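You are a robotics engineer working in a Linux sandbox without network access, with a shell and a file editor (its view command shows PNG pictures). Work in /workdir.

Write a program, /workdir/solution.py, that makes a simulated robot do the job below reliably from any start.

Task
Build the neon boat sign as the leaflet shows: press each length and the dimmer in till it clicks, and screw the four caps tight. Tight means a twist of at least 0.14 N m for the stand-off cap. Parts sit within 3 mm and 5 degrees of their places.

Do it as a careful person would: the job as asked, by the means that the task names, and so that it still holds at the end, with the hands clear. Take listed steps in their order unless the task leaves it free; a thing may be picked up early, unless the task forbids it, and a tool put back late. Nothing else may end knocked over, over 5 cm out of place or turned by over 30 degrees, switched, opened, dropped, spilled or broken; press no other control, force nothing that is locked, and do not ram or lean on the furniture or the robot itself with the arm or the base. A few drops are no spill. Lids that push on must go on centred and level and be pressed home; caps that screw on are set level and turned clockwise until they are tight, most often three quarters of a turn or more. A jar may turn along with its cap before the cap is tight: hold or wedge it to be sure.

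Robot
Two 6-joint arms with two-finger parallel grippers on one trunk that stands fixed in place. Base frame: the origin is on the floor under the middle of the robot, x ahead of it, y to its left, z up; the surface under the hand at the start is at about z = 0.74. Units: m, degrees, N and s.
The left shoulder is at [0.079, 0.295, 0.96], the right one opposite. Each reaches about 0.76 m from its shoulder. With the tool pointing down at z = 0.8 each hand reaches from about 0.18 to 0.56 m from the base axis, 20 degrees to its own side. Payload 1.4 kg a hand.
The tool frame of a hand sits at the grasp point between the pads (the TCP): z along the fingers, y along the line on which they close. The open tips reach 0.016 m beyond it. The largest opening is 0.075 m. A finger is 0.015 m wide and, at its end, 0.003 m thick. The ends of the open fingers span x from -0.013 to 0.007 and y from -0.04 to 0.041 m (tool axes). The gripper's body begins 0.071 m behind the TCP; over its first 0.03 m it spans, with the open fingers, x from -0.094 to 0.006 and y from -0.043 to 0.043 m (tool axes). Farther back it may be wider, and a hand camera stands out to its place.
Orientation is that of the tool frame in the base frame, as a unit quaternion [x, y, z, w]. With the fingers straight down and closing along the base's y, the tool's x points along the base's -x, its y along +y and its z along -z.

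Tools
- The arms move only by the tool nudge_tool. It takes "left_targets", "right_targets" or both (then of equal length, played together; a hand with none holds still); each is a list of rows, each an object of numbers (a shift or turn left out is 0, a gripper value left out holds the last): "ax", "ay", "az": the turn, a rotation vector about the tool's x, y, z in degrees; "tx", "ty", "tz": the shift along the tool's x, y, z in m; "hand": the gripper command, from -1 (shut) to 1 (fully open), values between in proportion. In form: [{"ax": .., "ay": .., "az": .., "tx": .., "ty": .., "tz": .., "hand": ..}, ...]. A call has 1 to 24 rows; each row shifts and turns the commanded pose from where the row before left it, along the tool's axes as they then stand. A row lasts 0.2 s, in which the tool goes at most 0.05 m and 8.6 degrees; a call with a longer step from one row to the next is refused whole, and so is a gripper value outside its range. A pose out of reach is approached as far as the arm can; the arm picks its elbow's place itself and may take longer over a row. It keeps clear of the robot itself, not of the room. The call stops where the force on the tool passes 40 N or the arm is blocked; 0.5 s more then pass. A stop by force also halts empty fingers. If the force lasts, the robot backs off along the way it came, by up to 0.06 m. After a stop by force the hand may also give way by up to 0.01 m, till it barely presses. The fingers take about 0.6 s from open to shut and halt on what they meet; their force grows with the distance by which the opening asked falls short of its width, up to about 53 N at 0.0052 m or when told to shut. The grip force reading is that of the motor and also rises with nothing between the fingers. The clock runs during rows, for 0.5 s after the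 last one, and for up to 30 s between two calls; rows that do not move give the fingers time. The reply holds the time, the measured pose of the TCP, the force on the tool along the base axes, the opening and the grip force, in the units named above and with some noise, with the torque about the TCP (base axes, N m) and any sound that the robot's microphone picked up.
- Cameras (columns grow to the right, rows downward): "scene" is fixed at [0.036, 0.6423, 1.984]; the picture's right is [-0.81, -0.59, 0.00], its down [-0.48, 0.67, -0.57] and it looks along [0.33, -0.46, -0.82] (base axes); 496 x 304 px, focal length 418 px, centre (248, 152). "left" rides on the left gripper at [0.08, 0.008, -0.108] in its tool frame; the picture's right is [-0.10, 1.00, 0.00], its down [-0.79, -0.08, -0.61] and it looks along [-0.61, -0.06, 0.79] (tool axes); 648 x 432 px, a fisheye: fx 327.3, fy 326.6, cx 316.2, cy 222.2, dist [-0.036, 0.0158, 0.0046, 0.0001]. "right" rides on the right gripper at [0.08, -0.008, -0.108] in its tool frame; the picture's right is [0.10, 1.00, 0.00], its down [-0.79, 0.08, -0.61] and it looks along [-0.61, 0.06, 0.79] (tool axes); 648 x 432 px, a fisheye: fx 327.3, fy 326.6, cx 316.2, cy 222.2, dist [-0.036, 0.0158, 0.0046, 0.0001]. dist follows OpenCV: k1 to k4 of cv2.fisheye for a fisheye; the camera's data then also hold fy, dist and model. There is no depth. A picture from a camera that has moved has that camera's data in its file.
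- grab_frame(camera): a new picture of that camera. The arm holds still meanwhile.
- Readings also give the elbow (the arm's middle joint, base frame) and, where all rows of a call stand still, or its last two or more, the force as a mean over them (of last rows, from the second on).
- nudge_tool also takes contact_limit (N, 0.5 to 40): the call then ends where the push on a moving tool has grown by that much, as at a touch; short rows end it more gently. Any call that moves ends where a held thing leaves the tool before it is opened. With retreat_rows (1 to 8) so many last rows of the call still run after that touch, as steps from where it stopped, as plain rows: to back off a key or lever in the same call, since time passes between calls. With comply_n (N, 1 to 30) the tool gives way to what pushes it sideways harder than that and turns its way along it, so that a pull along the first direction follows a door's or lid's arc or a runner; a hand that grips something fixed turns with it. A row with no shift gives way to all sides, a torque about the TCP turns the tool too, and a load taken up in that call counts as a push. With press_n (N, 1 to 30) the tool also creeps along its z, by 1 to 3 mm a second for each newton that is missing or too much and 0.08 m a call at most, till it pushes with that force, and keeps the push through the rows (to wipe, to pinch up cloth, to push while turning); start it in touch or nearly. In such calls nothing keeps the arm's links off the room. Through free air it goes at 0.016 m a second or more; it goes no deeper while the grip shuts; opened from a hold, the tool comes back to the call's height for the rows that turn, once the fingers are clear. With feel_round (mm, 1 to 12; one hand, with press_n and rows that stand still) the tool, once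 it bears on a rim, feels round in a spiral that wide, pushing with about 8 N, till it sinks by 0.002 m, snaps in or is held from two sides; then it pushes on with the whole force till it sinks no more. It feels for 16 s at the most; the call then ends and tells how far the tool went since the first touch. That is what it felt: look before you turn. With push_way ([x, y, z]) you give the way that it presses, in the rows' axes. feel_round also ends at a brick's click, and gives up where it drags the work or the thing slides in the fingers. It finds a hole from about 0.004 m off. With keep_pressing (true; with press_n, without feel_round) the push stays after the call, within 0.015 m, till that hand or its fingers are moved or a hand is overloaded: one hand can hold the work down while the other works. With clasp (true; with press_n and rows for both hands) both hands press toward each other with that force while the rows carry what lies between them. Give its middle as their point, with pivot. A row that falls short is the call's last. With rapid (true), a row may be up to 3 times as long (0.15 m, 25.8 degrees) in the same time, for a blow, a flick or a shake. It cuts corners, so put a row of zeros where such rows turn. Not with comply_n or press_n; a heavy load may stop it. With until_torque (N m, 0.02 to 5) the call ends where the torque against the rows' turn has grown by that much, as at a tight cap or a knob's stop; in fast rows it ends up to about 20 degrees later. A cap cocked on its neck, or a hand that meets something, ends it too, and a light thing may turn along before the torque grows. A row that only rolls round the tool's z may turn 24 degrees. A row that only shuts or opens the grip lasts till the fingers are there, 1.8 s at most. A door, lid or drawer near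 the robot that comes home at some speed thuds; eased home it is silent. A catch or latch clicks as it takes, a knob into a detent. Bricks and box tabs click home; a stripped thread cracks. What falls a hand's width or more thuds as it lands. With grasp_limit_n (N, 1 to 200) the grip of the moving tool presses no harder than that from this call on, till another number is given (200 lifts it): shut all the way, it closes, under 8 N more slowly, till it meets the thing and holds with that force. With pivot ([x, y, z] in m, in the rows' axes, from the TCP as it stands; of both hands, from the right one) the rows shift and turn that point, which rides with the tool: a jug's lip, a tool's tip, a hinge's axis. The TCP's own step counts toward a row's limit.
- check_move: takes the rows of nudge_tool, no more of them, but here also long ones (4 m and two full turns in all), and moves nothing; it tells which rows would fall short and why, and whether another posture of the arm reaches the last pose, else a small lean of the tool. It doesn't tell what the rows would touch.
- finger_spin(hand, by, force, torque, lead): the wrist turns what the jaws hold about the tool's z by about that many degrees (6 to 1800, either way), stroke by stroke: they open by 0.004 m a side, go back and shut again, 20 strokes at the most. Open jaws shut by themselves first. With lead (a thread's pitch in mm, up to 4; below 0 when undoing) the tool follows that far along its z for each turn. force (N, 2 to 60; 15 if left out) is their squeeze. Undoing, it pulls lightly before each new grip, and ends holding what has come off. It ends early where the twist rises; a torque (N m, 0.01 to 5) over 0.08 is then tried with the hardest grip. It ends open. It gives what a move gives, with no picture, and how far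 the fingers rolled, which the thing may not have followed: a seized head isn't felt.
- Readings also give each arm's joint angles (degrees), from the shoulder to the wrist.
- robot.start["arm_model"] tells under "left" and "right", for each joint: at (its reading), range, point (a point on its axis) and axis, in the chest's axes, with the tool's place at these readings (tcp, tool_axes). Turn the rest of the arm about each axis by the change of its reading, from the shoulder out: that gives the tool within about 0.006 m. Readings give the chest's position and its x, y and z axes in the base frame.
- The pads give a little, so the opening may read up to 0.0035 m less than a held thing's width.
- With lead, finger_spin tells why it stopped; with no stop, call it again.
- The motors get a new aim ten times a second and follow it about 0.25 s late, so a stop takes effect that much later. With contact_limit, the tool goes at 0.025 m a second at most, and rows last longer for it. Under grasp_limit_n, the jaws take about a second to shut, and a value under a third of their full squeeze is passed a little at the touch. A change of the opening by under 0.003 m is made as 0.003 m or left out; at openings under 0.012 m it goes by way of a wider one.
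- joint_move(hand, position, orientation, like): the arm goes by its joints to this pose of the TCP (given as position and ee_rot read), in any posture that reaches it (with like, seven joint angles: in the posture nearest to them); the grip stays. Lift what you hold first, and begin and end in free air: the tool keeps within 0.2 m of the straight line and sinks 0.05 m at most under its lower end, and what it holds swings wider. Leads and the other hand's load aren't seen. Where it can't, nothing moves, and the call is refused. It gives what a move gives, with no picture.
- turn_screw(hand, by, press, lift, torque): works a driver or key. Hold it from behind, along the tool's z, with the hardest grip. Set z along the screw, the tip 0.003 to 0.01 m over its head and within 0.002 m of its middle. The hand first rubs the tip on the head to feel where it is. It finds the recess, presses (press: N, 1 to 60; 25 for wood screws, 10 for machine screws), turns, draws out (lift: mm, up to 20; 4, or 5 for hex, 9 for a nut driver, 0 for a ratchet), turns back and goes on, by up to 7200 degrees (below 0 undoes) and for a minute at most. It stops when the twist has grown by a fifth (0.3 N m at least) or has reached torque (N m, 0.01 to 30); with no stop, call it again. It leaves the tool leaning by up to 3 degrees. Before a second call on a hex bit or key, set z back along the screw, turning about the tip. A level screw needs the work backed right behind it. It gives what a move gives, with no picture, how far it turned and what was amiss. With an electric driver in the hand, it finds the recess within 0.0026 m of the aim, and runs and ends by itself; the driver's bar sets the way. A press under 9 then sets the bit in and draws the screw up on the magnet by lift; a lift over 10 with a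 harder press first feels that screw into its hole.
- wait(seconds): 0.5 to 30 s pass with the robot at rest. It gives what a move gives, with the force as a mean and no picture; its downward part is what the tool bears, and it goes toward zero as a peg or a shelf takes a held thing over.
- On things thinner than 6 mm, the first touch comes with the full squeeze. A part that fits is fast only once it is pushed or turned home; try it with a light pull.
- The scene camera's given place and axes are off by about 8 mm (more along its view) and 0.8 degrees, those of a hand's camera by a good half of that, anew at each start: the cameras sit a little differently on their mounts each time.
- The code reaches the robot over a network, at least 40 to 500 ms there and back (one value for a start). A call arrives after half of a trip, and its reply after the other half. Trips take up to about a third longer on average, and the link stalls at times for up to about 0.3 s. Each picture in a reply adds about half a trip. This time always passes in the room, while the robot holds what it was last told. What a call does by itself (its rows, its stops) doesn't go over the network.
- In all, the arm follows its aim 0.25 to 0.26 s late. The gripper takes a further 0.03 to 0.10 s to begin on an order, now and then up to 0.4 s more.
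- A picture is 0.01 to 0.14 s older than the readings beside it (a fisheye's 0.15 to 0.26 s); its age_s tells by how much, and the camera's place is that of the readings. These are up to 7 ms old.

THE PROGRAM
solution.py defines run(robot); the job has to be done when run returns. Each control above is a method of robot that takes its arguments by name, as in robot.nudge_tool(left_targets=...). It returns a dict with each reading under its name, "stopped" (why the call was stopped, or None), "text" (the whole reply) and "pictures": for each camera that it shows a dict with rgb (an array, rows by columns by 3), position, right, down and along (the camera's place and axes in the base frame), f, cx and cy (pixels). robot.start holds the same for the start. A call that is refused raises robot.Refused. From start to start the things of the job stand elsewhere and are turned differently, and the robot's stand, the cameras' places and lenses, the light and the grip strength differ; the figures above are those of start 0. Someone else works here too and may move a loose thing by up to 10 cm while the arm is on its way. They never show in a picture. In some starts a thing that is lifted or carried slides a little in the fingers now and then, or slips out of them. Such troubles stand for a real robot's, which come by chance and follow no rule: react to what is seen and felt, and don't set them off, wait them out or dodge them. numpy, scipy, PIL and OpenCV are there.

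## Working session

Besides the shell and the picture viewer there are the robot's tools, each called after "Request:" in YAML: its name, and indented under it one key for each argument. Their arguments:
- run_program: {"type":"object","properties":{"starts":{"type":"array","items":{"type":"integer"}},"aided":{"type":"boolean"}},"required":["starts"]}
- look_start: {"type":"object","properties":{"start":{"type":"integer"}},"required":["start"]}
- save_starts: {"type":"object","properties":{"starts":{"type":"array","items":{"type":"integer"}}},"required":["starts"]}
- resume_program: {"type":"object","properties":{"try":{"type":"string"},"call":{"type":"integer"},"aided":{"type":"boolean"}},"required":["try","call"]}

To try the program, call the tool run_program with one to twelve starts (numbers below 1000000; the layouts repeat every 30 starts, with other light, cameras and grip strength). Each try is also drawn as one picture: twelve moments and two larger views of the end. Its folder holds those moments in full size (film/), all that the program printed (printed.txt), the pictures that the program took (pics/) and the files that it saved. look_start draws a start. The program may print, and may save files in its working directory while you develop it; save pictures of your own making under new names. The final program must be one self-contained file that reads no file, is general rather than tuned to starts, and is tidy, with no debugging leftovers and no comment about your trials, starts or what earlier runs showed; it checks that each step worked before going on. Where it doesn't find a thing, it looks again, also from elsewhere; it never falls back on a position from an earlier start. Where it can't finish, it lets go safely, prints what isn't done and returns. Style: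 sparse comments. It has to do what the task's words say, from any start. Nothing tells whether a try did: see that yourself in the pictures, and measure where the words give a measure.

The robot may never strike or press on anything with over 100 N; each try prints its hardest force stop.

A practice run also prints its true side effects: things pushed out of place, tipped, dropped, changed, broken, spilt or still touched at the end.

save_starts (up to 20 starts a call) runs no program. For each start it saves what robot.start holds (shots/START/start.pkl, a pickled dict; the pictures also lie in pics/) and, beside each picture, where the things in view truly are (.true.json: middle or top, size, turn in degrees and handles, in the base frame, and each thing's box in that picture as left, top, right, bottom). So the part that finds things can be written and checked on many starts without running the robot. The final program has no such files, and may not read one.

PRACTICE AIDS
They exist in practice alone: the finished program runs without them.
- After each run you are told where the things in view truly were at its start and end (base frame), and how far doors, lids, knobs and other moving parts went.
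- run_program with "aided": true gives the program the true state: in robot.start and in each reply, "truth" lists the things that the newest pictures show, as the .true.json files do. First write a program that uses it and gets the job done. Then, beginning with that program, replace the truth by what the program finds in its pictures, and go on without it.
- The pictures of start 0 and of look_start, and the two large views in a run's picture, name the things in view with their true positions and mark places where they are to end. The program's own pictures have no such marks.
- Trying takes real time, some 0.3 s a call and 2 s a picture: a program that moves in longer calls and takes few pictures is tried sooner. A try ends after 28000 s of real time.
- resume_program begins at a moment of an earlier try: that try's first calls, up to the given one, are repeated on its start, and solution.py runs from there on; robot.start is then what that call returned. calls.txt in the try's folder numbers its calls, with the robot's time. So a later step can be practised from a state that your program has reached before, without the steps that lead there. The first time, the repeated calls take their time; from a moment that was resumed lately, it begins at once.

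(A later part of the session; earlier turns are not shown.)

```bash
cd /workdir; cat src/85_caps.py src/90_job.py src/50_bench.py
```

```text
# ---------------------------------------------------------------- screwing the caps tight

CAP_OPENING = 0.034
CAP_LIFT = 0.02  # takes the fingers over the cap and its neighbours
CAP_GRIP = 34  # so light that the fingers slip before a thread suffers
TIGHT = 0.17  # N m
STROKE_STEP = 7.5
LEAST_TURN, MOST_TURN = 900, 1700  # degrees that a cap takes from its stud's tip to tight
CAP_NUDGES = np.array([(-0.5, 0), (-0.5, 0), (-1.7, 0), (0.7, 0), (-0.5, 1), (-0.5, -1), (-2.9, 0), (1.9, 0),
                       (-1.7, -1.2), (0.7, 1.2), (-1.7, 1.2), (0.7, -1.2)]) * MM  # along and across the line of sight
ABOUT_CAP = np.diag(1 / np.r_[0.003, 0.003, 0.0025, np.radians([2, 2, 6])])


def longest_stroke(relief, arm, seat, hold):
    """A cap's poses along the longest clockwise turn that the hand can give it from this grip."""
    caps = seat @ pose(turn(2, -np.arange(0, 720, STROKE_STEP)))
    free = rate(relief, arm, caps @ hold, CAP_OPENING) < 3
    run = max(np.split(np.arange(len(free)), np.flatnonzero(~free)), key=len)[1:]
    return caps[run[max(len(run) - 20, 0) // 2:][:20]]


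class CapFitter(Fitter):
    def set_on_stud(self, arm, place):
        """Lowers the held cap at one spot after another, till it drops over its stud."""
        board, seat, _ = self.bring(arm, place)
        for along, across in CAP_NUDGES:
            ray = line_of_sight(arm, board)
            aimed = shifted(seat, along * ray * (1, 1, 0) + across * np.cross(UP, ray))
            board = self.line_up(arm, place, board, aimed)
            arm.sink_to(board @ seat @ self.grasp, 0.001)
            board, (off, *_) = self.gauge(arm, place, board, seat)
            log('  along %.1f across %.1f z %.1f slope %.2f'%(off[:2]@ray[:2]*1000,off@np.cross(UP,ray)*1000,off[2]*1000,ray[2])) #dbg
            if off[2] < STUD.height - 0.0027 and norm(off[:2]) < 0.006:
                return self.leave(arm, place, board)
            farther = np.clip((STUD.height - off[2]) / ray[2], -0.004, 0.004)  # it rests on the stud's tip, which tells its distance
            self.grasp = self.first_grasp = inv(shifted(arm.tool @ inv(self.grasp), farther * board[:3, :3] @ ray)) @ arm.tool
            arm.sink_to(self.hover(arm, board @ aimed), 0)
        raise Trouble('the cap does not go onto its stud')

    def choose_stroke(self, place):
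        """An arm, and its poses on the board for a long stroke; a different one at each try."""
        relief, board, options = Relief(self.bench), self.bench.board, []
        for arm, (pitch, hold) in itertools.product(self.arms.values(), zip(PITCHES, grasps_for(place.shape).tools[::2])):
            tools = longest_stroke(relief, arm, board @ place.seat, hold) @ hold
            if len(tools) > 3:
                options.append((40 / (len(tools) - 1) + (pitch / 45) ** 2 + strain(arm, tools).max() / 2, arm, inv(board) @ tools))
        if not options:
            raise Trouble('a cap is out of reach')
        _, arm, tools = sorted(options, key=lambda option: option[0])[(place.tries - 1) % min(len(options), 3)]
        return arm, tools

    def grip_cap(self, arm, place, tool):
        """Comes down around a cap that sits on its stud, and grips it."""
        arm.settle(arm.near(tool, CAP_LIFT * UP), ABOUT_CAP, 0.7, 3)
        arm.ease(tool)
        miss=arm.miss(tool) #dbg
        arm.settle(tool, ABOUT_CAP, 1, 2)
        log('  cap miss',miss[:3]*1000,arm.miss(tool)[:3]*1000) #dbg
        if norm(arm.miss(tool)[:3]) > 0.007:
            raise Trouble('the fingers do not get round the cap')
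        arm.grip(0, grasp_limit_n=CAP_GRIP)
        if arm.width < 0.01 and place.turned < 100 and place.tries > 1:
            place.state, self.last_seen = 'empty', tool[:3, 3]
        if abs(arm.width - place.shape.width) > 0.003:
            raise Trouble('the fingers have missed the cap')

    def stroke(self, arm, axis, degrees):
        """Turns the gripped cap clockwise; gives how far it went, and whether the twist stopped it."""
        start, resisted = arm.tool, False
        spins = pose(turn(2, -np.arange(0, degrees + 1, STROKE_STEP)[1:]), -0.003 * UP)
        path = arm.joints(axis @ spins @ inv(axis) @ start)
        try:
            arm.glide(path[np.cumprod(~np.isnan(path[:, 0]), dtype=bool)], until_torque=TIGHT)
        except Trouble as stop:
            resisted = 'torque' in str(stop)
            if not resisted:
                raise
        return -yaw_of(arm.tool @ inv(start)), resisted

    def screw_tight(self, place):
        """Turns a cap stroke by stroke, till it resists the twist twice in a row."""
        arm, tools = self.choose_stroke(place)
        opening = min(self.widest_opening(arm, self.bench.board @ tool, CAP_OPENING) for tool in tools[::2])
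        log('CAP',arm.hand,place.seat[:2,3],'stroke',(len(tools)-1)*STROKE_STEP,'tilt %.0f'%angle_between(tools[0,:3,2],-UP),'open',opening,'t',self.robot.time,'call',self.robot.count) #dbg
        board, resisted_before = self.come_over(arm, tools[0], arm.near(self.bench.board @ tools[0], CAP_LIFT * UP), opening), False
        while True:
            hh=cap_height(self,board,place) #dbg
            self.grip_cap(arm, place, board @ tools[0])
            turned, resisted = self.stroke(arm, board @ place.seat, (len(tools) - 1) * STROKE_STEP)
            log('  stroke',round(turned),resisted,'sum %.0f'%place.turned,hh,'w %.1f'%(arm.width*1000),'M',arm.reply[arm.hand+'_moment'],'board',board[:2,3]*1000,'%.1f'%yaw_of(board),'t',self.robot.time) #dbg
            place.turned += turned
            arm.grip(opening)
            if (resisted and resisted_before and turned < 35) or place.turned > MOST_TURN:
                break
            done, resisted_before = tools[:max(round(turned / STROKE_STEP), 1)], resisted
            back = np.r_[[shifted(arm.tool, CAP_LIFT * part * UP) for part in (0.5, 1)], shifted(board @ done[:0:-2], CAP_LIFT * UP)]
            back = arm.joints(np.r_[back, [arm.near(board @ tools[0], CAP_LIFT * UP)]])
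            arm.glide(back[~np.isnan(back[:, 0])])
            board = self.sight(arm, board)
        probe(self,arm,board,place,tools,opening) #dbg
        self.back_out(arm)
        self.calibration.move_board(board)
        if not resisted or place.turned < LEAST_TURN * (place.tries < 3):
            place.turned = min(place.turned, LEAST_TURN)
            raise Trouble('the cap does not screw tight')
        place.state = 'seated'
# ---------------------------------------------------------------- the job

TRIES = 7  # setbacks allowed for each part
MOST_TIME = 5500  # s
MISHAPS = (Trouble, ValueError, cv2.error)


class Lost(Trouble):
    """No more of a kind of part can be found or reached."""


class Job(CapFitter):
    def __init__(self, robot):
        super().__init__(robot)
        self.last_seen, self.move, self.failed = TABLE[:3, 3], None, []

    def choices(self, places):
        """Pairs of a loose part and a place for it: parts on the board first, then the most promising, then the closest."""
        def rank(pair):
            thing, place = pair
            misses = sum(norm(at - thing.pose[:3, 3]) < 0.02 for at in self.misses)
            return (misses - is_raised(thing.pose) * 1.6 + thing.misfits.count(place) - len(thing.misfits) / 2
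                    + norm(thing.pose[:3, 3] - (self.bench.board @ place.seat)[:3, 3]) / 4)

        pairs = [(thing, place) for thing in self.bench.things for place in places if thing.shape.upright is place.shape]
        return [pair for pair in sorted(pairs, key=rank) if rank(pair) < 2.9]

    def plan(self, places):
        for thing, place in self.choices(places):
            self.last_seen = thing.pose[:3, 3]
            if thing.shape is not place.shape and not thing.foot_known:
                self.find_foot(thing, sum(move.kind == 'roll' for move in self.failed) in (3, 5))
            move = Planner(self.bench, list(self.arms.values()), thing, place, self.failed).best()
            if move:
                return move, place
        return None

    def search(self, places):
        """Looks for a part that can be taken: from all sides where one was last seen, then all over the table."""
        last, fallen = self.last_seen[:2], self.last_seen[2] > BOARD_Z
        spots = sorted(grid((0.28, 0.46, 0.64), np.arange(-0.63, 0.64, 0.18)), key=lambda spot: norm(spot - last))
        looks = [(last, h) for h in (0, 60, -60)] + [(spot, h) for h in (0, 50) for spot in spots]
        for spot, heading in looks:
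            picture = self.view(self.nearest_arm(spot), (*spot, TABLE_Z + 0.01), 0.25, (heading, -10, 0))
            if picture:
                self.bench.note(picture, places[0].shape if fallen or heading == 50 else None)
                log('  search',picture.number,spot,[(t.shape.name,t.pose[:3,3]) for t in self.bench.things if t.shape.upright is places[0].shape],true_of(self.robot,places[0].shape.name)) #dbg
                planned = self.plan(places)
                if planned or any(place.state == 'loose' for place in places):
                    return planned
        raise Lost('no %s can be found within reach' % places[0].shape.name)

    def fasten(self, place):
        place.tries += 1
        if place.shape.name == 'cap':
            return self.screw_tight(place)
        self.move = plan_press(self.bench, self.arms.values(), place, self.failed)
        if not self.move:
            raise Trouble('there is no room to press the %s' % place.shape.name)
        self.press_again(self.move, place)

    def advance(self, places):
        """One move toward filling one of these like places."""
        planned = all(place.state == 'empty' for place in places) and (self.plan(places) or self.search(places))
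        for place in places:
            if place.state == 'loose':
                return self.fasten(place)
        move, place = planned
        self.move = move
        log('MOVE',place.shape.name,move.arm.hand,'cost %.1f'%move.cost,move.kind,None if move.spot is None else move.spot[:2,3],'from',move.thing.pose[:3,3],'to',place.seat[:2,3],'hold',move.hold[:3,3]*1000,'tilt %.0f'%angle_between(move.hold[:3,2],-UP),'t',self.robot.time,'call',self.robot.count) #dbg
        if move.kind == 'roll':
            return self.roll_over(move)
        self.take(move)
        if move.kind == 'carry':
            self.put(move.arm, move.spot)
        elif place.shape.name == 'cap':
            self.set_on_stud(move.arm, place)
        else:
            self.seat(move.arm, [place] + [p for p in places if p is not place and p not in move.thing.misfits])

    def clear_hand(self, arm):
        if self.held and not self.fills_grip(arm, self.held.shape):
            self.last_seen, self.held = (arm.tool @ inv(self.grasp))[:3, 3], None
        if Relief(self.bench).clearance(arm, arm.tool, arm.width) < 0.02:
            self.back_out(arm) if self.held else self.let_go(arm, arm.width + 0.008)
        if self.board_in_doubt:
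            self.find_board_again(arm)
        if self.held:
            self.set_aside(arm)

    def recover(self):
        """Gets the hand empty and clear after a setback."""
        for _ in range(3):
            with contextlib.suppress(*MISHAPS):
                return self.clear_hand(self.busy)
        with contextlib.suppress(*MISHAPS):
            self.let_go(self.busy, self.busy.width + 0.012)

    def fill(self, places):
        """Works at a step of the leaflet till its places are filled, or it has failed too often."""
        self.failed, self.misses, setbacks = [], [], 0
        for place in places:
            place.tries = 0
        while setbacks < TRIES * len(places) and (unfilled := [p for p in places if p.state != 'seated' and p.tries < TRIES - 1]):
            if max(arm.reply['time_s'] for arm in self.arms.values()) > MOST_TIME:
                raise Trouble('the time is up')
            self.move = None
            try:
                self.advance(unfilled)
                setbacks += 0.25
            except Lost as lost:
                log('LOST',lost) #dbg
                return
            except MISHAPS as trouble:
                log('TROUBLE',trouble,'' if isinstance(trouble,Trouble) else traceback.format_exc()) #dbg
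                setbacks += 1
                self.failed += [self.move] if self.move else []
                self.recover()

    def inspect(self):
        """Looks over the board; a place that is seen to be bare has to be filled again."""
        places, counts = self.bench.places, 0
        for arm, x in itertools.product(self.arms.values(), (-0.05, 0.05)):
            picture = self.view(arm, self.bench.board[:3, 3] + (x, 0.06 * SIDE[arm.hand], 0), 0.27)
            fit = picture and fit_board(picture, places, self.bench.board, (0.004,) * 3 + (1,) * 3, (8, 5, 3, 3))
            if fit and fit.share > 0.5:
                counts = counts + np.array([coverage(picture, p.shape, fit.pose @ p.seat) for p in places])
        log('INSPECT',np.transpose(counts)) #dbg
        for place, (shown, coloured) in zip(places, counts + np.zeros((len(places), 2))):
            if place.state == 'seated' and shown > 15 and coloured < 0.15 * shown:
                place.state = 'empty'

    def build(self):
        self.survey()
        for _ in range(2):
            for _, step in itertools.groupby(self.bench.places, lambda place: place.shape):
                self.fill(list(step))
            self.inspect()
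            if all(place.state == 'seated' for place in self.bench.places):
                return


def run(robot):
    job = Job(robot)
    try:
        job.build()
    except MISHAPS as trouble:
        print('Stopped:', trouble)
        job.recover()
    for arm in job.arms.values():
        with contextlib.suppress(*MISHAPS):
            job.park(arm)
    undone = [place.shape.name for place in job.bench.places if place.state != 'seated']
    print('Not done: ' + ', '.join(undone) if undone else 'The sign is built.')
# ---------------------------------------------------------------- the bench: what lies where, and where there is room


def hand_points():
    """Points along a finger's edges, and points on the rest of the hand."""
    front, back = FINGER_RINGS[:3, 1], FINGER_RINGS[:3, 2]
    rails = [*FINGER_RINGS[:3].swapaxes(0, 1), (2 * front + back) / 3, (front + 2 * back) / 3]
    edges = np.concatenate([resample(rail[i:i + 2], step) for rail in rails for i, step in ((0, 0.003), (1, 0.007))])
    body = [grid(np.linspace(-0.094, 0.008, 7), np.linspace(-0.045, 0.045, 6), (-0.071, -0.105)),
            grid(np.linspace(-0.052, 0.008, 4), (-0.04, 0.04), (-0.05,)),
            grid((-0.085, -0.005), (-0.04, 0.04), (-0.14, -0.2)),
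            grid((0.03, 0.05), (-0.01, 0.01), (-0.11,))]
    return edges, np.concatenate(body)


FINGER_POINTS, BODY_POINTS = hand_points()
CAMERA_POINTS = grid((-0.015, 0.015), (-0.015, 0.015), (-0.026, 0.002))
KNOB = turn(2, np.arange(0, 360, 30)) @ (0.009, 0, 0.022)


def fingers(opening):
    return np.concatenate([finger(FINGER_POINTS, side, opening) for side in (1, -1)])


def fixtures(place):
    """Footprints, in the part's frame, of the clips, stops or stud at a place."""
    shape = place.shape
    if shape.name == 'cap':
        return [grid((-0.003, 0.003), (-0.003, 0.003), (0,))]
    line, along = shape.line, tangents(shape.line)
    spots = [(line[0] - 0.002 * along[0], along[0], 0.001, 0.004), (line[-1] + 0.002 * along[-1], along[-1], 0.001, 0.004)]
    for clip in place.clips:
        way = along[norm(line[:, :2] - clip).argmin()]
        spots += [(np.r_[clip, 0] + side * (shape.width / 2 + 0.0018) * np.cross(UP, way), way, 0.004, 0.0012) for side in (1, -1)]
    return [at + grid((-long, long), (-wide, wide)) @ np.array([way, np.cross(UP, way)]) for at, way, long, wide in spots]


class Relief:
    """The heights of all that stands on the table, a millimetre to the cell."""

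    def __init__(self, bench, without=None):
        self.fine = cv2.resize(bench.clutter(), None, fx=3, fy=3, interpolation=cv2.INTER_NEAREST)
        layers = [(BOARD_Z, apply(bench.board, grid(*np.outer(BOARD_HALF, (-1, 1)), (0,))))]
        solids = [(t.pose, t.shape) for t in bench.things if t is not without]
        for place in bench.places:
            seat = bench.board @ place.seat
            layers += [(BOARD_Z + CLIP_HEIGHT, apply(seat, outline)) for outline in fixtures(place)]
            solids += [(seat, place.shape)] * (place.state != 'empty')
        for frame, shape in solids:
            rings = apply(frame, shape.rings)
            layers += [(rings[..., 2].max(), np.concatenate(pair)) for pair in zip(rings, rings[1:])]
            if shape.name == 'dimmer':
                layers.append((apply(frame, KNOB)[:, 2].max(), apply(frame, KNOB)))
        for top, outline in sorted(layers, key=lambda layer: layer[0]):
            cv2.fillConvexPoly(self.fine, cv2.convexHull(self.cells(outline)), float(top))
        self.fine = cv2.dilate(self.fine, np.ones((3, 3), np.uint8))
        self.coarse = cv2.dilate(self.fine, np.ones((19, 19), np.uint8))

    def cells(self, points):
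        cells = np.rint((points[..., :2] - (TABLE[:2, 3] - TABLE_HALF)) / MM + 1).astype(np.int32)
        return np.clip(cells, 0, np.array(self.fine.shape[::-1], np.int32) - 1)

    def room_below(self, layer, points):
        cells = self.cells(points)
        return (points[..., 2] - layer[cells[..., 1], cells[..., 0]]).min(-1)

    def clearance(self, arm, tools, opening):
        """How far the hand could sink from each pose; negative where it would touch something."""
        body = apply(tools, np.r_[BODY_POINTS, apply(arm.mount, CAMERA_POINTS)])
        tips = apply(tools, fingers(opening))
        return np.minimum(self.room_below(self.fine, tips), self.room_below(self.coarse, body) - 0.005)


class Bench:
    def __init__(self, calibration):
        self.calibration, self.places, self.things = calibration, make_places(), []
        self.cells = apply(TABLE, plane_points(TABLE_HALF, CELL))
        self.bare, self.open, self.pale = (np.zeros(self.cells.shape[:2], bool) for _ in range(3))

    @property
    def board(self):
        return self.calibration.board

    def off_board(self, points):
        return (abs(apply(inv(self.board), points)[..., :2]) - BOARD_HALF).max(-1)

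    def is_on_table(self, points):
        cells = np.rint((points[..., :2] - TABLE[:2, 3] + TABLE_HALF) / CELL).astype(int)
        table = (self.bare | self.near_things(0.015)) & (self.off_board(self.cells) > 0)
        return table[cells[..., 1].clip(0, len(table) - 1), cells[..., 0].clip(0, table.shape[1] - 1)].mean() > 0.95

    def near(self, things, radius):
        near = np.zeros(self.bare.shape, np.uint8)
        for thing in things:
            line = np.rint((apply(inv(TABLE) @ thing.pose, thing.shape.line)[:, :2] + TABLE_HALF) / CELL).astype(np.int32)
            cv2.polylines(near, [np.r_[line, line[-1:]]], False, 1, int((2 * radius + thing.shape.width) / CELL))
        return near > 0

    def near_things(self, radius, without=None):
        return self.near([thing for thing in self.things if thing is not without], radius)

    def remove(self, thing):
        self.bare |= self.near_things(0.008) & ~self.near_things(0.008, thing)
        self.open |= self.near_things(0.02) & ~self.near_things(0.02, thing)
        self.things.remove(thing)

    def forget(self, thing):
        self.bare &= ~self.near([thing], 0.003)
        self.things.remove(thing)

    def note(self, picture, stray=None):
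        """Takes in what a picture shows of the table and of the parts on it, and of a stray part on the board."""
        at, clear = top_view(picture, 0)
        bare, floor, pale = (sample(picture.mask(colour), at) * clear > 0.9 for colour in ('table', 'floor', 'grey'))
        self.bare, self.open, self.pale = self.bare | bare, self.open | bare | floor, self.pale | pale
        for thing in [t for t in self.things if is_gone(picture, t)]:
            self.remove(thing)
        found = find_parts(picture, list({p.shape: 0 for p in self.places}), self.off_board(self.cells) < 0.003)
        if stray and not any(t.shape.upright is stray and self.off_board(t.pose[:3, 3]) < 0.04 for t in found):
            found += self.strays(picture, stray)
        for new in found:
            same = [t for t in self.things if overlap(t, new)]
            if all(new.distance < t.distance + 0.03 for t in same):
                new.misfits = [place for t in same for place in t.misfits]
                self.things = [t for t in self.things if t not in same] + [new]

    def strays(self, picture, shape):
        """Parts of a kind that lie about on the board. One that has fallen into its place is noted as loose there."""
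        def share_over(thing, place):
            line = apply(inv(self.board @ place.seat) @ thing.pose, thing.shape.line)
            return np.mean(norm((line[:, None] - place.shape.line)[..., :2]).min(1) < (0.005 if place.state == 'empty' else 0.009))

        filled = [p for p in self.places if p.state != 'empty' and tint(p.shape) == tint(shape)]
        skip = (self.off_board(self.cells) > 0.03) | self.near([Thing(p.shape, self.board @ p.seat) for p in filled], 0.004)
        found = [t for t in find_parts(picture, [shape], skip, STRAY_Z) if all(share_over(t, p) < 0.5 for p in filled)]
        for thing, place in itertools.product(found, self.places):
            if place.state == 'empty' and place.shape is thing.shape and thing in found and share_over(thing, place) == 1:
                place.state = 'loose'
                found.remove(thing)
        return found

    def clutter(self):
        """Heights for what is neither table nor part: small things are low, large ones may be tall."""
        unknown = np.uint8(~self.open & ~self.near_things(0.02) & (self.off_board(self.cells) > 0.035))
        unknown &= cv2.dilate(np.uint8(self.pale & ~self.open), disc(10))
        large = cv2.dilate(cv2.morphologyEx(unknown, cv2.MORPH_OPEN, disc(8)), disc(8)) & unknown & (self.cells[..., 0] > 0.55)
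        return np.float32(TABLE_Z + 0.02 * cv2.morphologyEx(unknown, cv2.MORPH_OPEN, disc(1)) + 0.25 * large)

    def free_spots(self, shape, thing=None):
        """Poses on the table with room around the part, and a cost for those with little."""
        free = (self.bare | self.near_things(0.006)) & ~self.near_things(0.003, thing) & (self.off_board(self.cells) > 0)
        room = cv2.distanceTransform(cv2.morphologyEx(np.uint8(free), cv2.MORPH_CLOSE, disc(1)), cv2.DIST_L2, 3) * CELL
        cells = np.argwhere(room[::8, ::8] > 0.02)[:, ::-1] * 8
        yaws = [0] if shape.name == 'cap' else np.arange(0, 360, 30)
        at, yaw = np.repeat(cells * CELL - TABLE_HALF, len(yaws), 0), np.tile(yaws, len(cells))
        local = flat_pose(*at.T, 0, yaw)
        line = np.rint((apply(local, shape.line)[..., :2] + TABLE_HALF) / CELL).astype(int)
        least = room[line[..., 1].clip(0, room.shape[0] - 1), line[..., 0].clip(0, room.shape[1] - 1)].min(1) - shape.width / 2
        keep = (least > (0.021 if shape is not shape.upright else 0.016)) & (local[:, 0, 3] + TABLE[0, 3] < 0.68)
        return TABLE @ local[keep], (0.05 - least[keep]).clip(0) ** 2 * 1200


def is_gone(picture, thing):
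    at = picture.pixels(thing.pose, thing.shape.line[None] + 0.008 * UP)
    near = norm(thing.pose[:3, 3] - picture.camera[:3, 3]) < max(thing.distance + 0.05, 0.3)
    return near and (sample(cv2.erode(picture.mask('table'), disc(4)) * picture.clear, at) > 0.9).mean() > 0.4


def overlap(a, b):
    return norm(apply(a.pose, a.shape.line)[:, None] - apply(b.pose, b.shape.line)).min() < 0.011
```

```bash
cd /workdir; cat src/20_shapes.py; cat dev/harness.py dev/x12.py dev/x13.py dev/x14.py
```

```text
# ---------------------------------------------------------------- the kit (mm; board: x right, y up)

MM = 0.001
BOARD_HALF = np.array([0.18, 0.135])
CLIP_HEIGHT, SEAT_HEIGHT = 0.0105, 0.002
STUDS = grid((160, -160), (-115, 115))
D_SECTION = np.array([(-6, 4.5), (-6, 0), (-2, 0), (2, 0), (6, 0), (6, 4.5)]
                     + [(6 * np.cos(a), 9 + 6 * np.sin(a)) for a in np.linspace(0, np.pi, 9)]) * MM


def resample(line, step):
    run = np.concatenate([[0], np.cumsum(norm(np.diff(line, axis=0)))])
    at = np.linspace(0, run[-1], max(int(round(run[-1] / step)), 1) + 1)
    return np.stack([np.interp(at, run, column) for column in line.T], 1)


def filleted(corners, radius):
    corners = np.array(corners, float)
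    out = [corners[0]]
    for a, b, c in zip(corners, corners[1:], corners[2:]):
        u, v = unit(a - b), unit(c - b)
        half = np.arccos(u @ v) / 2
        centre = b + unit(u + v) * radius / np.sin(half)
        spokes = [b + w * radius / np.tan(half) - centre for w in (u, v)]
        out += list(centre + radius * unit(np.linspace(*spokes, 16)))
    return np.array(out + [corners[-1]])


def tangents(line):
    return unit(np.gradient(line, axis=0))


def sweep(line, section):
    across = np.cross(UP, tangents(line))
    return line[:, None] + across[:, None] * section[:, :1] + UP * section[:, 1:]


def in_view(eye, points, cores, lead=0.012):
    """Whether the rays to the points pass by the lengths with these cores, as far as they lie by the lead before them."""
    along = unit(points - eye) @ (cores - eye).T
    return ~np.any((norm(cores - eye) ** 2 - along ** 2 < 0.006 ** 2) & (along < norm(points - eye)[:, None] - lead), 1)


class Shape:
    """A solid made of rings, resting on z = 0, with the line along which it can be gripped."""

    def __init__(self, name, colour, rings, line, width, turns=(0,)):
        self.name, self.colour, self.rings, self.line, self.width, self.turns = name, colour, rings, line, width, turns
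        self.points = rings.reshape(-1, 3)
        self.height, self.radius = self.points[:, 2].max(), norm(self.points[:, :2]).max()
        self.upright, self.on_side, self.core, self.centre = self, None, rings[2:-2].mean(1), line.mean(0)
        along, around = np.diff(rings, axis=0), np.roll(rings, -1, 1) - rings
        faces = unit(np.cross(around[:-1] + around[1:], along + np.roll(along, -1, 1)))
        edges = [(rings[:-1] + along / 2, along, faces, np.roll(faces, 1, 1))]
        for end, sign in ((0, -1), (-1, 1)):
            lid = np.broadcast_to(sign * unit(along[end].mean(0)), faces[end].shape)
            edges.append((rings[end] + around[end] / 2, around[end], faces[end], lid))
        self.edges = [np.concatenate([e[i].reshape(-1, 3) for e in edges]) for i in range(4)]
        self.end = np.repeat([0, 1, 2], [e[0].size // 3 for e in edges])

    def outline(self, eye):
        """Points of the silhouette seen from the eye, the outward directions there, and the end that each is on."""
        at, along, first, second = self.edges
        rim = np.sum((eye - at) * first, 1) * np.sum((eye - at) * second, 1) < 0
        at, out = at[rim], unit(np.cross(along[rim], eye - at[rim]))
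        out *= np.sign(np.sum(out * (first + second)[rim], 1, keepdims=True))
        free = in_view(eye, at + 0.0015 * out, self.core, -np.inf)
        return at[free], out[free], self.end[rim][free]

    def squashed(self, grasp, scale):
        """The shape as it looks when it gives between the pads."""
        rings = apply(grasp, apply(inv(grasp), self.rings) * (1, scale, 1))
        return Shape(self.name, self.colour, rings, self.line, self.width)


def make_length(name, colour, path, turns=(0,)):
    line = resample(np.c_[path, np.zeros(len(path))] * MM, 0.004)
    shape = Shape(name, colour, sweep(line, D_SECTION), line, 0.012, turns)
    if len(path) == 2:
        foot_to_the_left = pose(turn(0, 90), (0, 0.0075, 0.006))
        shape.on_side = Shape(name, colour, apply(foot_to_the_left, shape.rings), line, 0.015)
        shape.on_side.upright = shape
    return shape


def make_straight(name, colour, length):
    return make_length(name, colour, [(-length / 2, 0), (length / 2, 0)], (0, 180))


def make_dimmer():
    line = np.linspace((-0.025, 0, 0), (0.025, 0, 0), 13)
    section = resample(np.array([(-13, 0), (13, 0), (13, 15), (-13, 15), (-13, 0)]) * MM, 0.0041)[:-1]
    return Shape('dimmer', 'grey', sweep(line, section), line, 0.026, (0, 180))


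def make_cap():
    rim = turn(2, np.arange(0, 360, 7.5)) @ (0.012, 0, 0)
    return Shape('cap', 'steel', rim + np.linspace(0, 0.012, 3)[:, None, None] * UP, np.zeros((1, 3)), 0.024, range(0, 360, 15))


def make_stud():
    rim = turn(2, np.arange(0, 360, 30)) @ (MM, 0, 0)
    rings = np.array([radius * rim + z * MM * UP for radius, z in ((3.2, -2), (3.2, 2), (3.2, 5.8), (2, 7))])
    return Shape('stud', 'steel', rings, np.zeros((1, 3)), 0.0064)


STUD = make_stud()


class Place:
    """Where a part belongs on the board, and the clips that take it."""

    def __init__(self, shape, x, y, clips=(), yaw=0):
        self.shape, self.seat = shape, flat_pose(x * MM, y * MM, SEAT_HEIGHT, yaw)
        self.clips, self.state = np.reshape(clips, (-1, 2)) * MM, 'empty'
        self.turned, self.tries = 0, 0


def make_places():
    """The leaflet's steps, in their order."""
    u, a = np.linspace(-58, 58, 117), np.linspace(0, np.pi, 90)
    wave = make_length('wave', 'blue', np.c_[u, 4.9 * np.sin(u * np.pi / 29)], (0, 180))
    hull = make_length('hull', 'red', filleted([(-82, 15), (-56, -15), (56, -15), (82, 15)], 18))
    jib = make_length('jib', 'green', filleted([(28, 44), (-34, -44), (28, -44)], 9))
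    mainsail = make_length('mainsail', 'pink', filleted([(-32, 49), (38, -49), (-32, -49)], 9))
    sun = make_length('sun', 'orange', np.c_[40 * np.cos(a), 40 * np.sin(a) - 20])
    gull = make_length('gull', 'white', filleted([(-24, 7.5), (0, -8), (24, 7.5)], 9))
    cap = make_cap()
    return [Place(wave, -70, -108, [(-29, 0), (29, 0)]), Place(wave, 70, -108, [(-29, 0), (29, 0)]),
            Place(hull, -60, -59, [(-42, -15), (42, -15)]),
            Place(make_straight('deck line', 'white', 104), -60, -41, [(-34.5, 0), (34.5, 0)]),
            Place(make_straight('mast', 'white', 140), -60, 48, [(-49, 0), (30.5, 0)], 90),
            Place(make_straight('pennant', 'red', 36), -25, 113, [(0, 0)]),
            Place(jib, -114, 32, [(17.5, 28.5), (6, -44)]),
            Place(mainsail, -2, 37, [(-19.5, 31.5), (-7.5, -49)]),
            Place(make_straight('horizon', 'purple', 112), 108, -22, [(-28, 0), (28, 0)]),
            Place(sun, 108, 16, [(-30, 6.7), (30, 6.7)]),
            Place(make_straight('long gleam', 'yellow', 72), 108, -50, [(-24.5, 0), (24.5, 0)]),
            Place(make_straight('short gleam', 'yellow', 40), 108, -78, [(0, 0)]),
            Place(gull, 52, 100.5, [(-14.6, 1), (14.6, 1)]), Place(gull, 112, 74.4, [(-14.6, 1), (14.6, 1)]),
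            Place(make_dimmer(), -150, 58, [(0, 0)], 90)] + [Place(cap, x, y, [(0, 0)]) for x, y in STUDS]


# ---------------------------------------------------------------- the hand (tool frame)

MOUNT = {'left': pose(Rotation.from_matrix([[-0.0972, -0.7871, -0.6091], [0.9953, -0.0768, -0.0596],
                                            [0.0002, -0.6121, 0.7908]]).as_matrix(), (0.0798, 0.0079, -0.1073)),
         'right': pose(Rotation.from_matrix([[0.0978, -0.787, -0.6091], [0.9952, 0.0773, 0.06],
                                             [-0.0002, -0.6121, 0.7908]]).as_matrix(), (0.0799, -0.0079, -0.1073))}
FINGER_CORNERS = np.array([
    [(5.94, 0, 16), (6.41, 2.37, 16), (6.41, 7.23, -11.49), (6.51, 23.21, -50), (-4.49, -0.82, 16), (-46.71, 1.56, -31.18)],
    [(5.25, 0, 16), (6.62, 2.87, 16), (6.34, 7.87, -11.12), (6.62, 23.69, -50), (-4.43, -0.13, 16), (-46.81, 2.18, -31.08)]]) * MM
FINGER_RINGS = np.array([[(6.4, 0, z), (6.4, thick, z), (back, thick, z), (back, 0, z)] for z, thick, back in
                         ((16, 2.7, -4.5), (-11.3, 7.6, -29), (-31, 15.6, -47), (-50, 23.5, -52), (-71, 24, -52))]) * MM
WIDE_OPEN = 0.075


def finger(points, side, opening):
    return (points + np.array([0, opening / 2, 0])) * np.array([1, side, 1])
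import pickle,os,time,traceback,re
np.set_printoptions(precision=2,suppress=True,linewidth=200)
LOG=open('log.txt','w');SHOTS=[];LAST=[];CALLS=[]
S6=np.array([1000,1000,1000,57.3,57.3,57.3])
def log(*a): print(*a,file=LOG,flush=True)
class Spy:
    def __init__(s,robot,count=0): s._r=robot;s.start=robot.start;s.Refused=robot.Refused;s.count=count;s.truth=robot.start.get('truth');s.time=robot.start.get('time_s',0)
    def __getattr__(s,name):
        f=getattr(s._r,name)
        def call(**k):
            try: r=f(**k)
            except s.Refused as e: log('  REFUSED',name,str(e)[:300]);raise
            s.count+=1;s.time=r.get('time_s',s.time)
            if r.get('pictures'): s.truth=r.get('truth')
            CALLS.append((s.count,name,k,{a:b for a,b in r.items() if a not in('pictures','truth')}))
            extra=[l for l in r['text'].splitlines() if not re.match(r'(time_s|left_|right_|chest|right joints|left joints|stops so far)',l)]
            if extra and name!='grab_frame': log('  #%d %s: %s'%(s.count,name,' | '.join(extra)[:400]))
            return r
        return call
_look=Arm.look
def look(arm):
    p=_look(arm);p.number=len(SHOTS);LAST[:]=[p]
    SHOTS.append(dict(call=arm.robot.count,hand=arm.hand,q=p.q,tool=p.tool,mount=p.mount,gain=arm.gain,width=arm.width,truth=arm.robot.truth,force=arm.force));return p
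Arm.look=look
class _P(pickle.Pickler):
    def persistent_id(s,o):
        if isinstance(o,Spy): return 'robot'
        if isinstance(o,type) and globals().get(o.__name__) is o and o.__module__==Arm.__module__: return 'class '+o.__name__
def checkpoint(w,tag,*more):
    with open('ck_%s.pkl'%tag,'wb') as f: _P(f).dump((w.robot.count,w,more))
    log('checkpoint',tag,'call',w.robot.count,'t',w.robot.time)
def restore(robot,path):
    spy=Spy(robot) if robot else None
    class U(pickle.Unpickler):
        def persistent_load(s,i): return spy if i=='robot' else globals()[i[6:]]
    count,w,more=U(open(path,'rb')).load()
    if spy: spy.count=count
    return (w,*more)
def true_of(robot,name):
    t=robot.truth;t=t['things'] if isinstance(t,dict) else t or []
    return [(x['centre'],x['yaw'],x.get('tilt')) for x in t if name in x['name']]
def guarded(f):
    def run(robot):
        pickle.dump({k:v for k,v in robot.start.items() if k!='pictures'},open('start.pkl','wb'))
        try: f(robot)
        except Exception: s=traceback.format_exc();log(s);print(s[-600:])
        finally: pickle.dump((SHOTS,CALLS),open('calls.pkl','wb'))
    return run
def cap_height(job,board,place):
    p=LAST[0];g=board@place.seat;f=fit_shape([p],place.shape,g,(.0002,.0002,.004,1,1,1),(8,5,3,3))
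    return 'pic %d h %.1f (%.2f)'%(p.number,1000*(inv(g)@f.pose)[2,3],f.share)
def probe(*a): pass
def groups(job):
    out={}
    for p in job.bench.places: out.setdefault(p.shape,[]).append(p)
    return list(out.values())
_adv=Job.advance
class Enough(Exception): pass
def advance(job,places):
    if job.robot.time>2600 or open('log.txt').read().count('TROUBLE')>30: raise Enough
    if places[0].shape is not getattr(job,'ck_shape',None) or len(places)!=job.ck_n: checkpoint(job,'c%d'%job.robot.count)
    job.ck_shape,job.ck_n=places[0].shape,len(places)
    _adv(job,places)
Job.advance=advance
_survey=Job.survey
def survey(job):
    _survey(job);log('THINGS',[(t.shape.name,t.pose[:2,3].round(3).tolist()) for t in job.bench.things],'board',job.bench.board[:2,3],'%.0f'%yaw_of(job.bench.board))
Job.survey=survey
_run=run
@guarded
def run(robot):
    log('key',round(robot.start['left_position'][0],4));spy=Spy(robot);_run(spy);log('END',spy.time,spy.count)
class Enough(Exception): pass
KEYS={}
for _s in range(40):
    _d=pickle.load(open('/workdir/shots/%d/start.pkl'%_s,'rb'));KEYS[(*np.round(_d['left_position'],4),*np.round(_d['right_position'],4))]=_s
# r=roll only, n=normal, p=no in-grip press, g=regrip first, c=cap at stud rank (few strokes)
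PLAN={1:'r4 r3 n6 c0',10:'r9 r10 n6 n11',12:'r7 r4 n1 c3',20:'r2 r3 p6 c0',28:'r4 r9 p5 c1',0:'r4 r10 p8 c3',26:'r7 r2 g6 p12',18:'r3 r10 n5 p1',16:'r9 r7 n8 c3',22:'r4 r2 n6 p11'}
_adv=Job.advance
def advance(job,places):
    if job.robot.time>job.limit or open('log.txt').read().count('TROUBLE')>10: raise Enough
    if job.mode=='r' and all(t.shape is t.shape.upright for t in job.bench.things if t.shape.upright is places[0].shape): raise Lost('rolled')
    checkpoint(job,'c%d'%job.robot.count)
    _adv(job,places)
Job.advance=advance
_press=Job.press
def press(job,arm,middle):
    if job.mode in 'pg' and job.held: return
    _press(job,arm,middle)
Job.press=press
_pp=plan_press
def plan_press(bench,arms,place,failed):
    return _pp(bench,arms,place,failed+[Move('poke',0,None,None,None)]*4*(MODE[0]=='g'))
MODE=['']
@guarded
def run(robot):
    global MOST_TURN,LEAST_TURN
    k=np.r_[robot.start['left_position'],robot.start['right_position']];s=KEYS[min(KEYS,key=lambda a:norm(k-a))];log('start',s)
    robot=Spy(robot);job=Job(robot);job.survey();checkpoint(job,'survey');job.limit=420
    log('THINGS',[(t.shape.name,t.pose[:2,3].round(3).tolist()) for t in job.bench.things])
    G=groups(job);studs=sorted(G[-1],key=lambda p:min(norm((job.bench.board@p.seat)[:2,3]-arm_root(h)[:2]) for h in SIDE))
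    MOST_TURN=330
    _st=Job.screw_tight
    def screw(job,place):
        try: _st(job,place)
        except Trouble as t:
            if 'screw tight' not in str(t): raise
            place.state='seated'
    Job.screw_tight=screw
    try:
        for item in PLAN[s].split():
            job.mode,i=item[0],int(item[1:]);MODE[0]=job.mode
            job.fill(studs[i:i+1] if job.mode=='c' else G[i] if i!=11 else sorted(G[i],key=lambda p:-(job.bench.board@p.seat)[0,3])[:1])
    except Enough: pass
    log('END',robot.time)
CK,IDX='/workdir/runs/022_start10/ck_c52.pkl',9
def roll_over(self, move):
    arm, thing = move.arm, move.thing
    lies = self.approach(move)
    touch = lies @ move.hold
    def note(t): p=arm.look();SHOTS[-1].update(lies=lies,shape=thing.shape.name);log(t,p.number,apply(inv(lies),arm.tool[:3,3])*1000-move.hold[:3,3]*1000,'F',arm.force,'w %.1f'%(arm.width*1000),'lead',arm.aim-arm.q,true_of(self.robot,thing.shape.name.split()[-1]))
    arm.settle(arm.raised(touch, 0.006), arm.aiming_weights([fingertips(arm)]), 2);note('above')
    arm.sink_to(touch, 0.003 + 0.025 * jacobian(arm.hand, arm.q)[2, 1] ** 2);note('touch')
    for w in np.linspace(.013,.069,9)[1:]:
        arm.send([arm.aim+arm.nod(arm.q,.0006)],w);note('spread')
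    arm.glide(arm.joints(np.array([shifted(touch, height * UP) for height in (0.015, HOVER)])));note('up')
Job.roll_over=roll_over
@guarded
def run(robot):
    job,=restore(robot,CK);job.advance(groups(job)[IDX])
```

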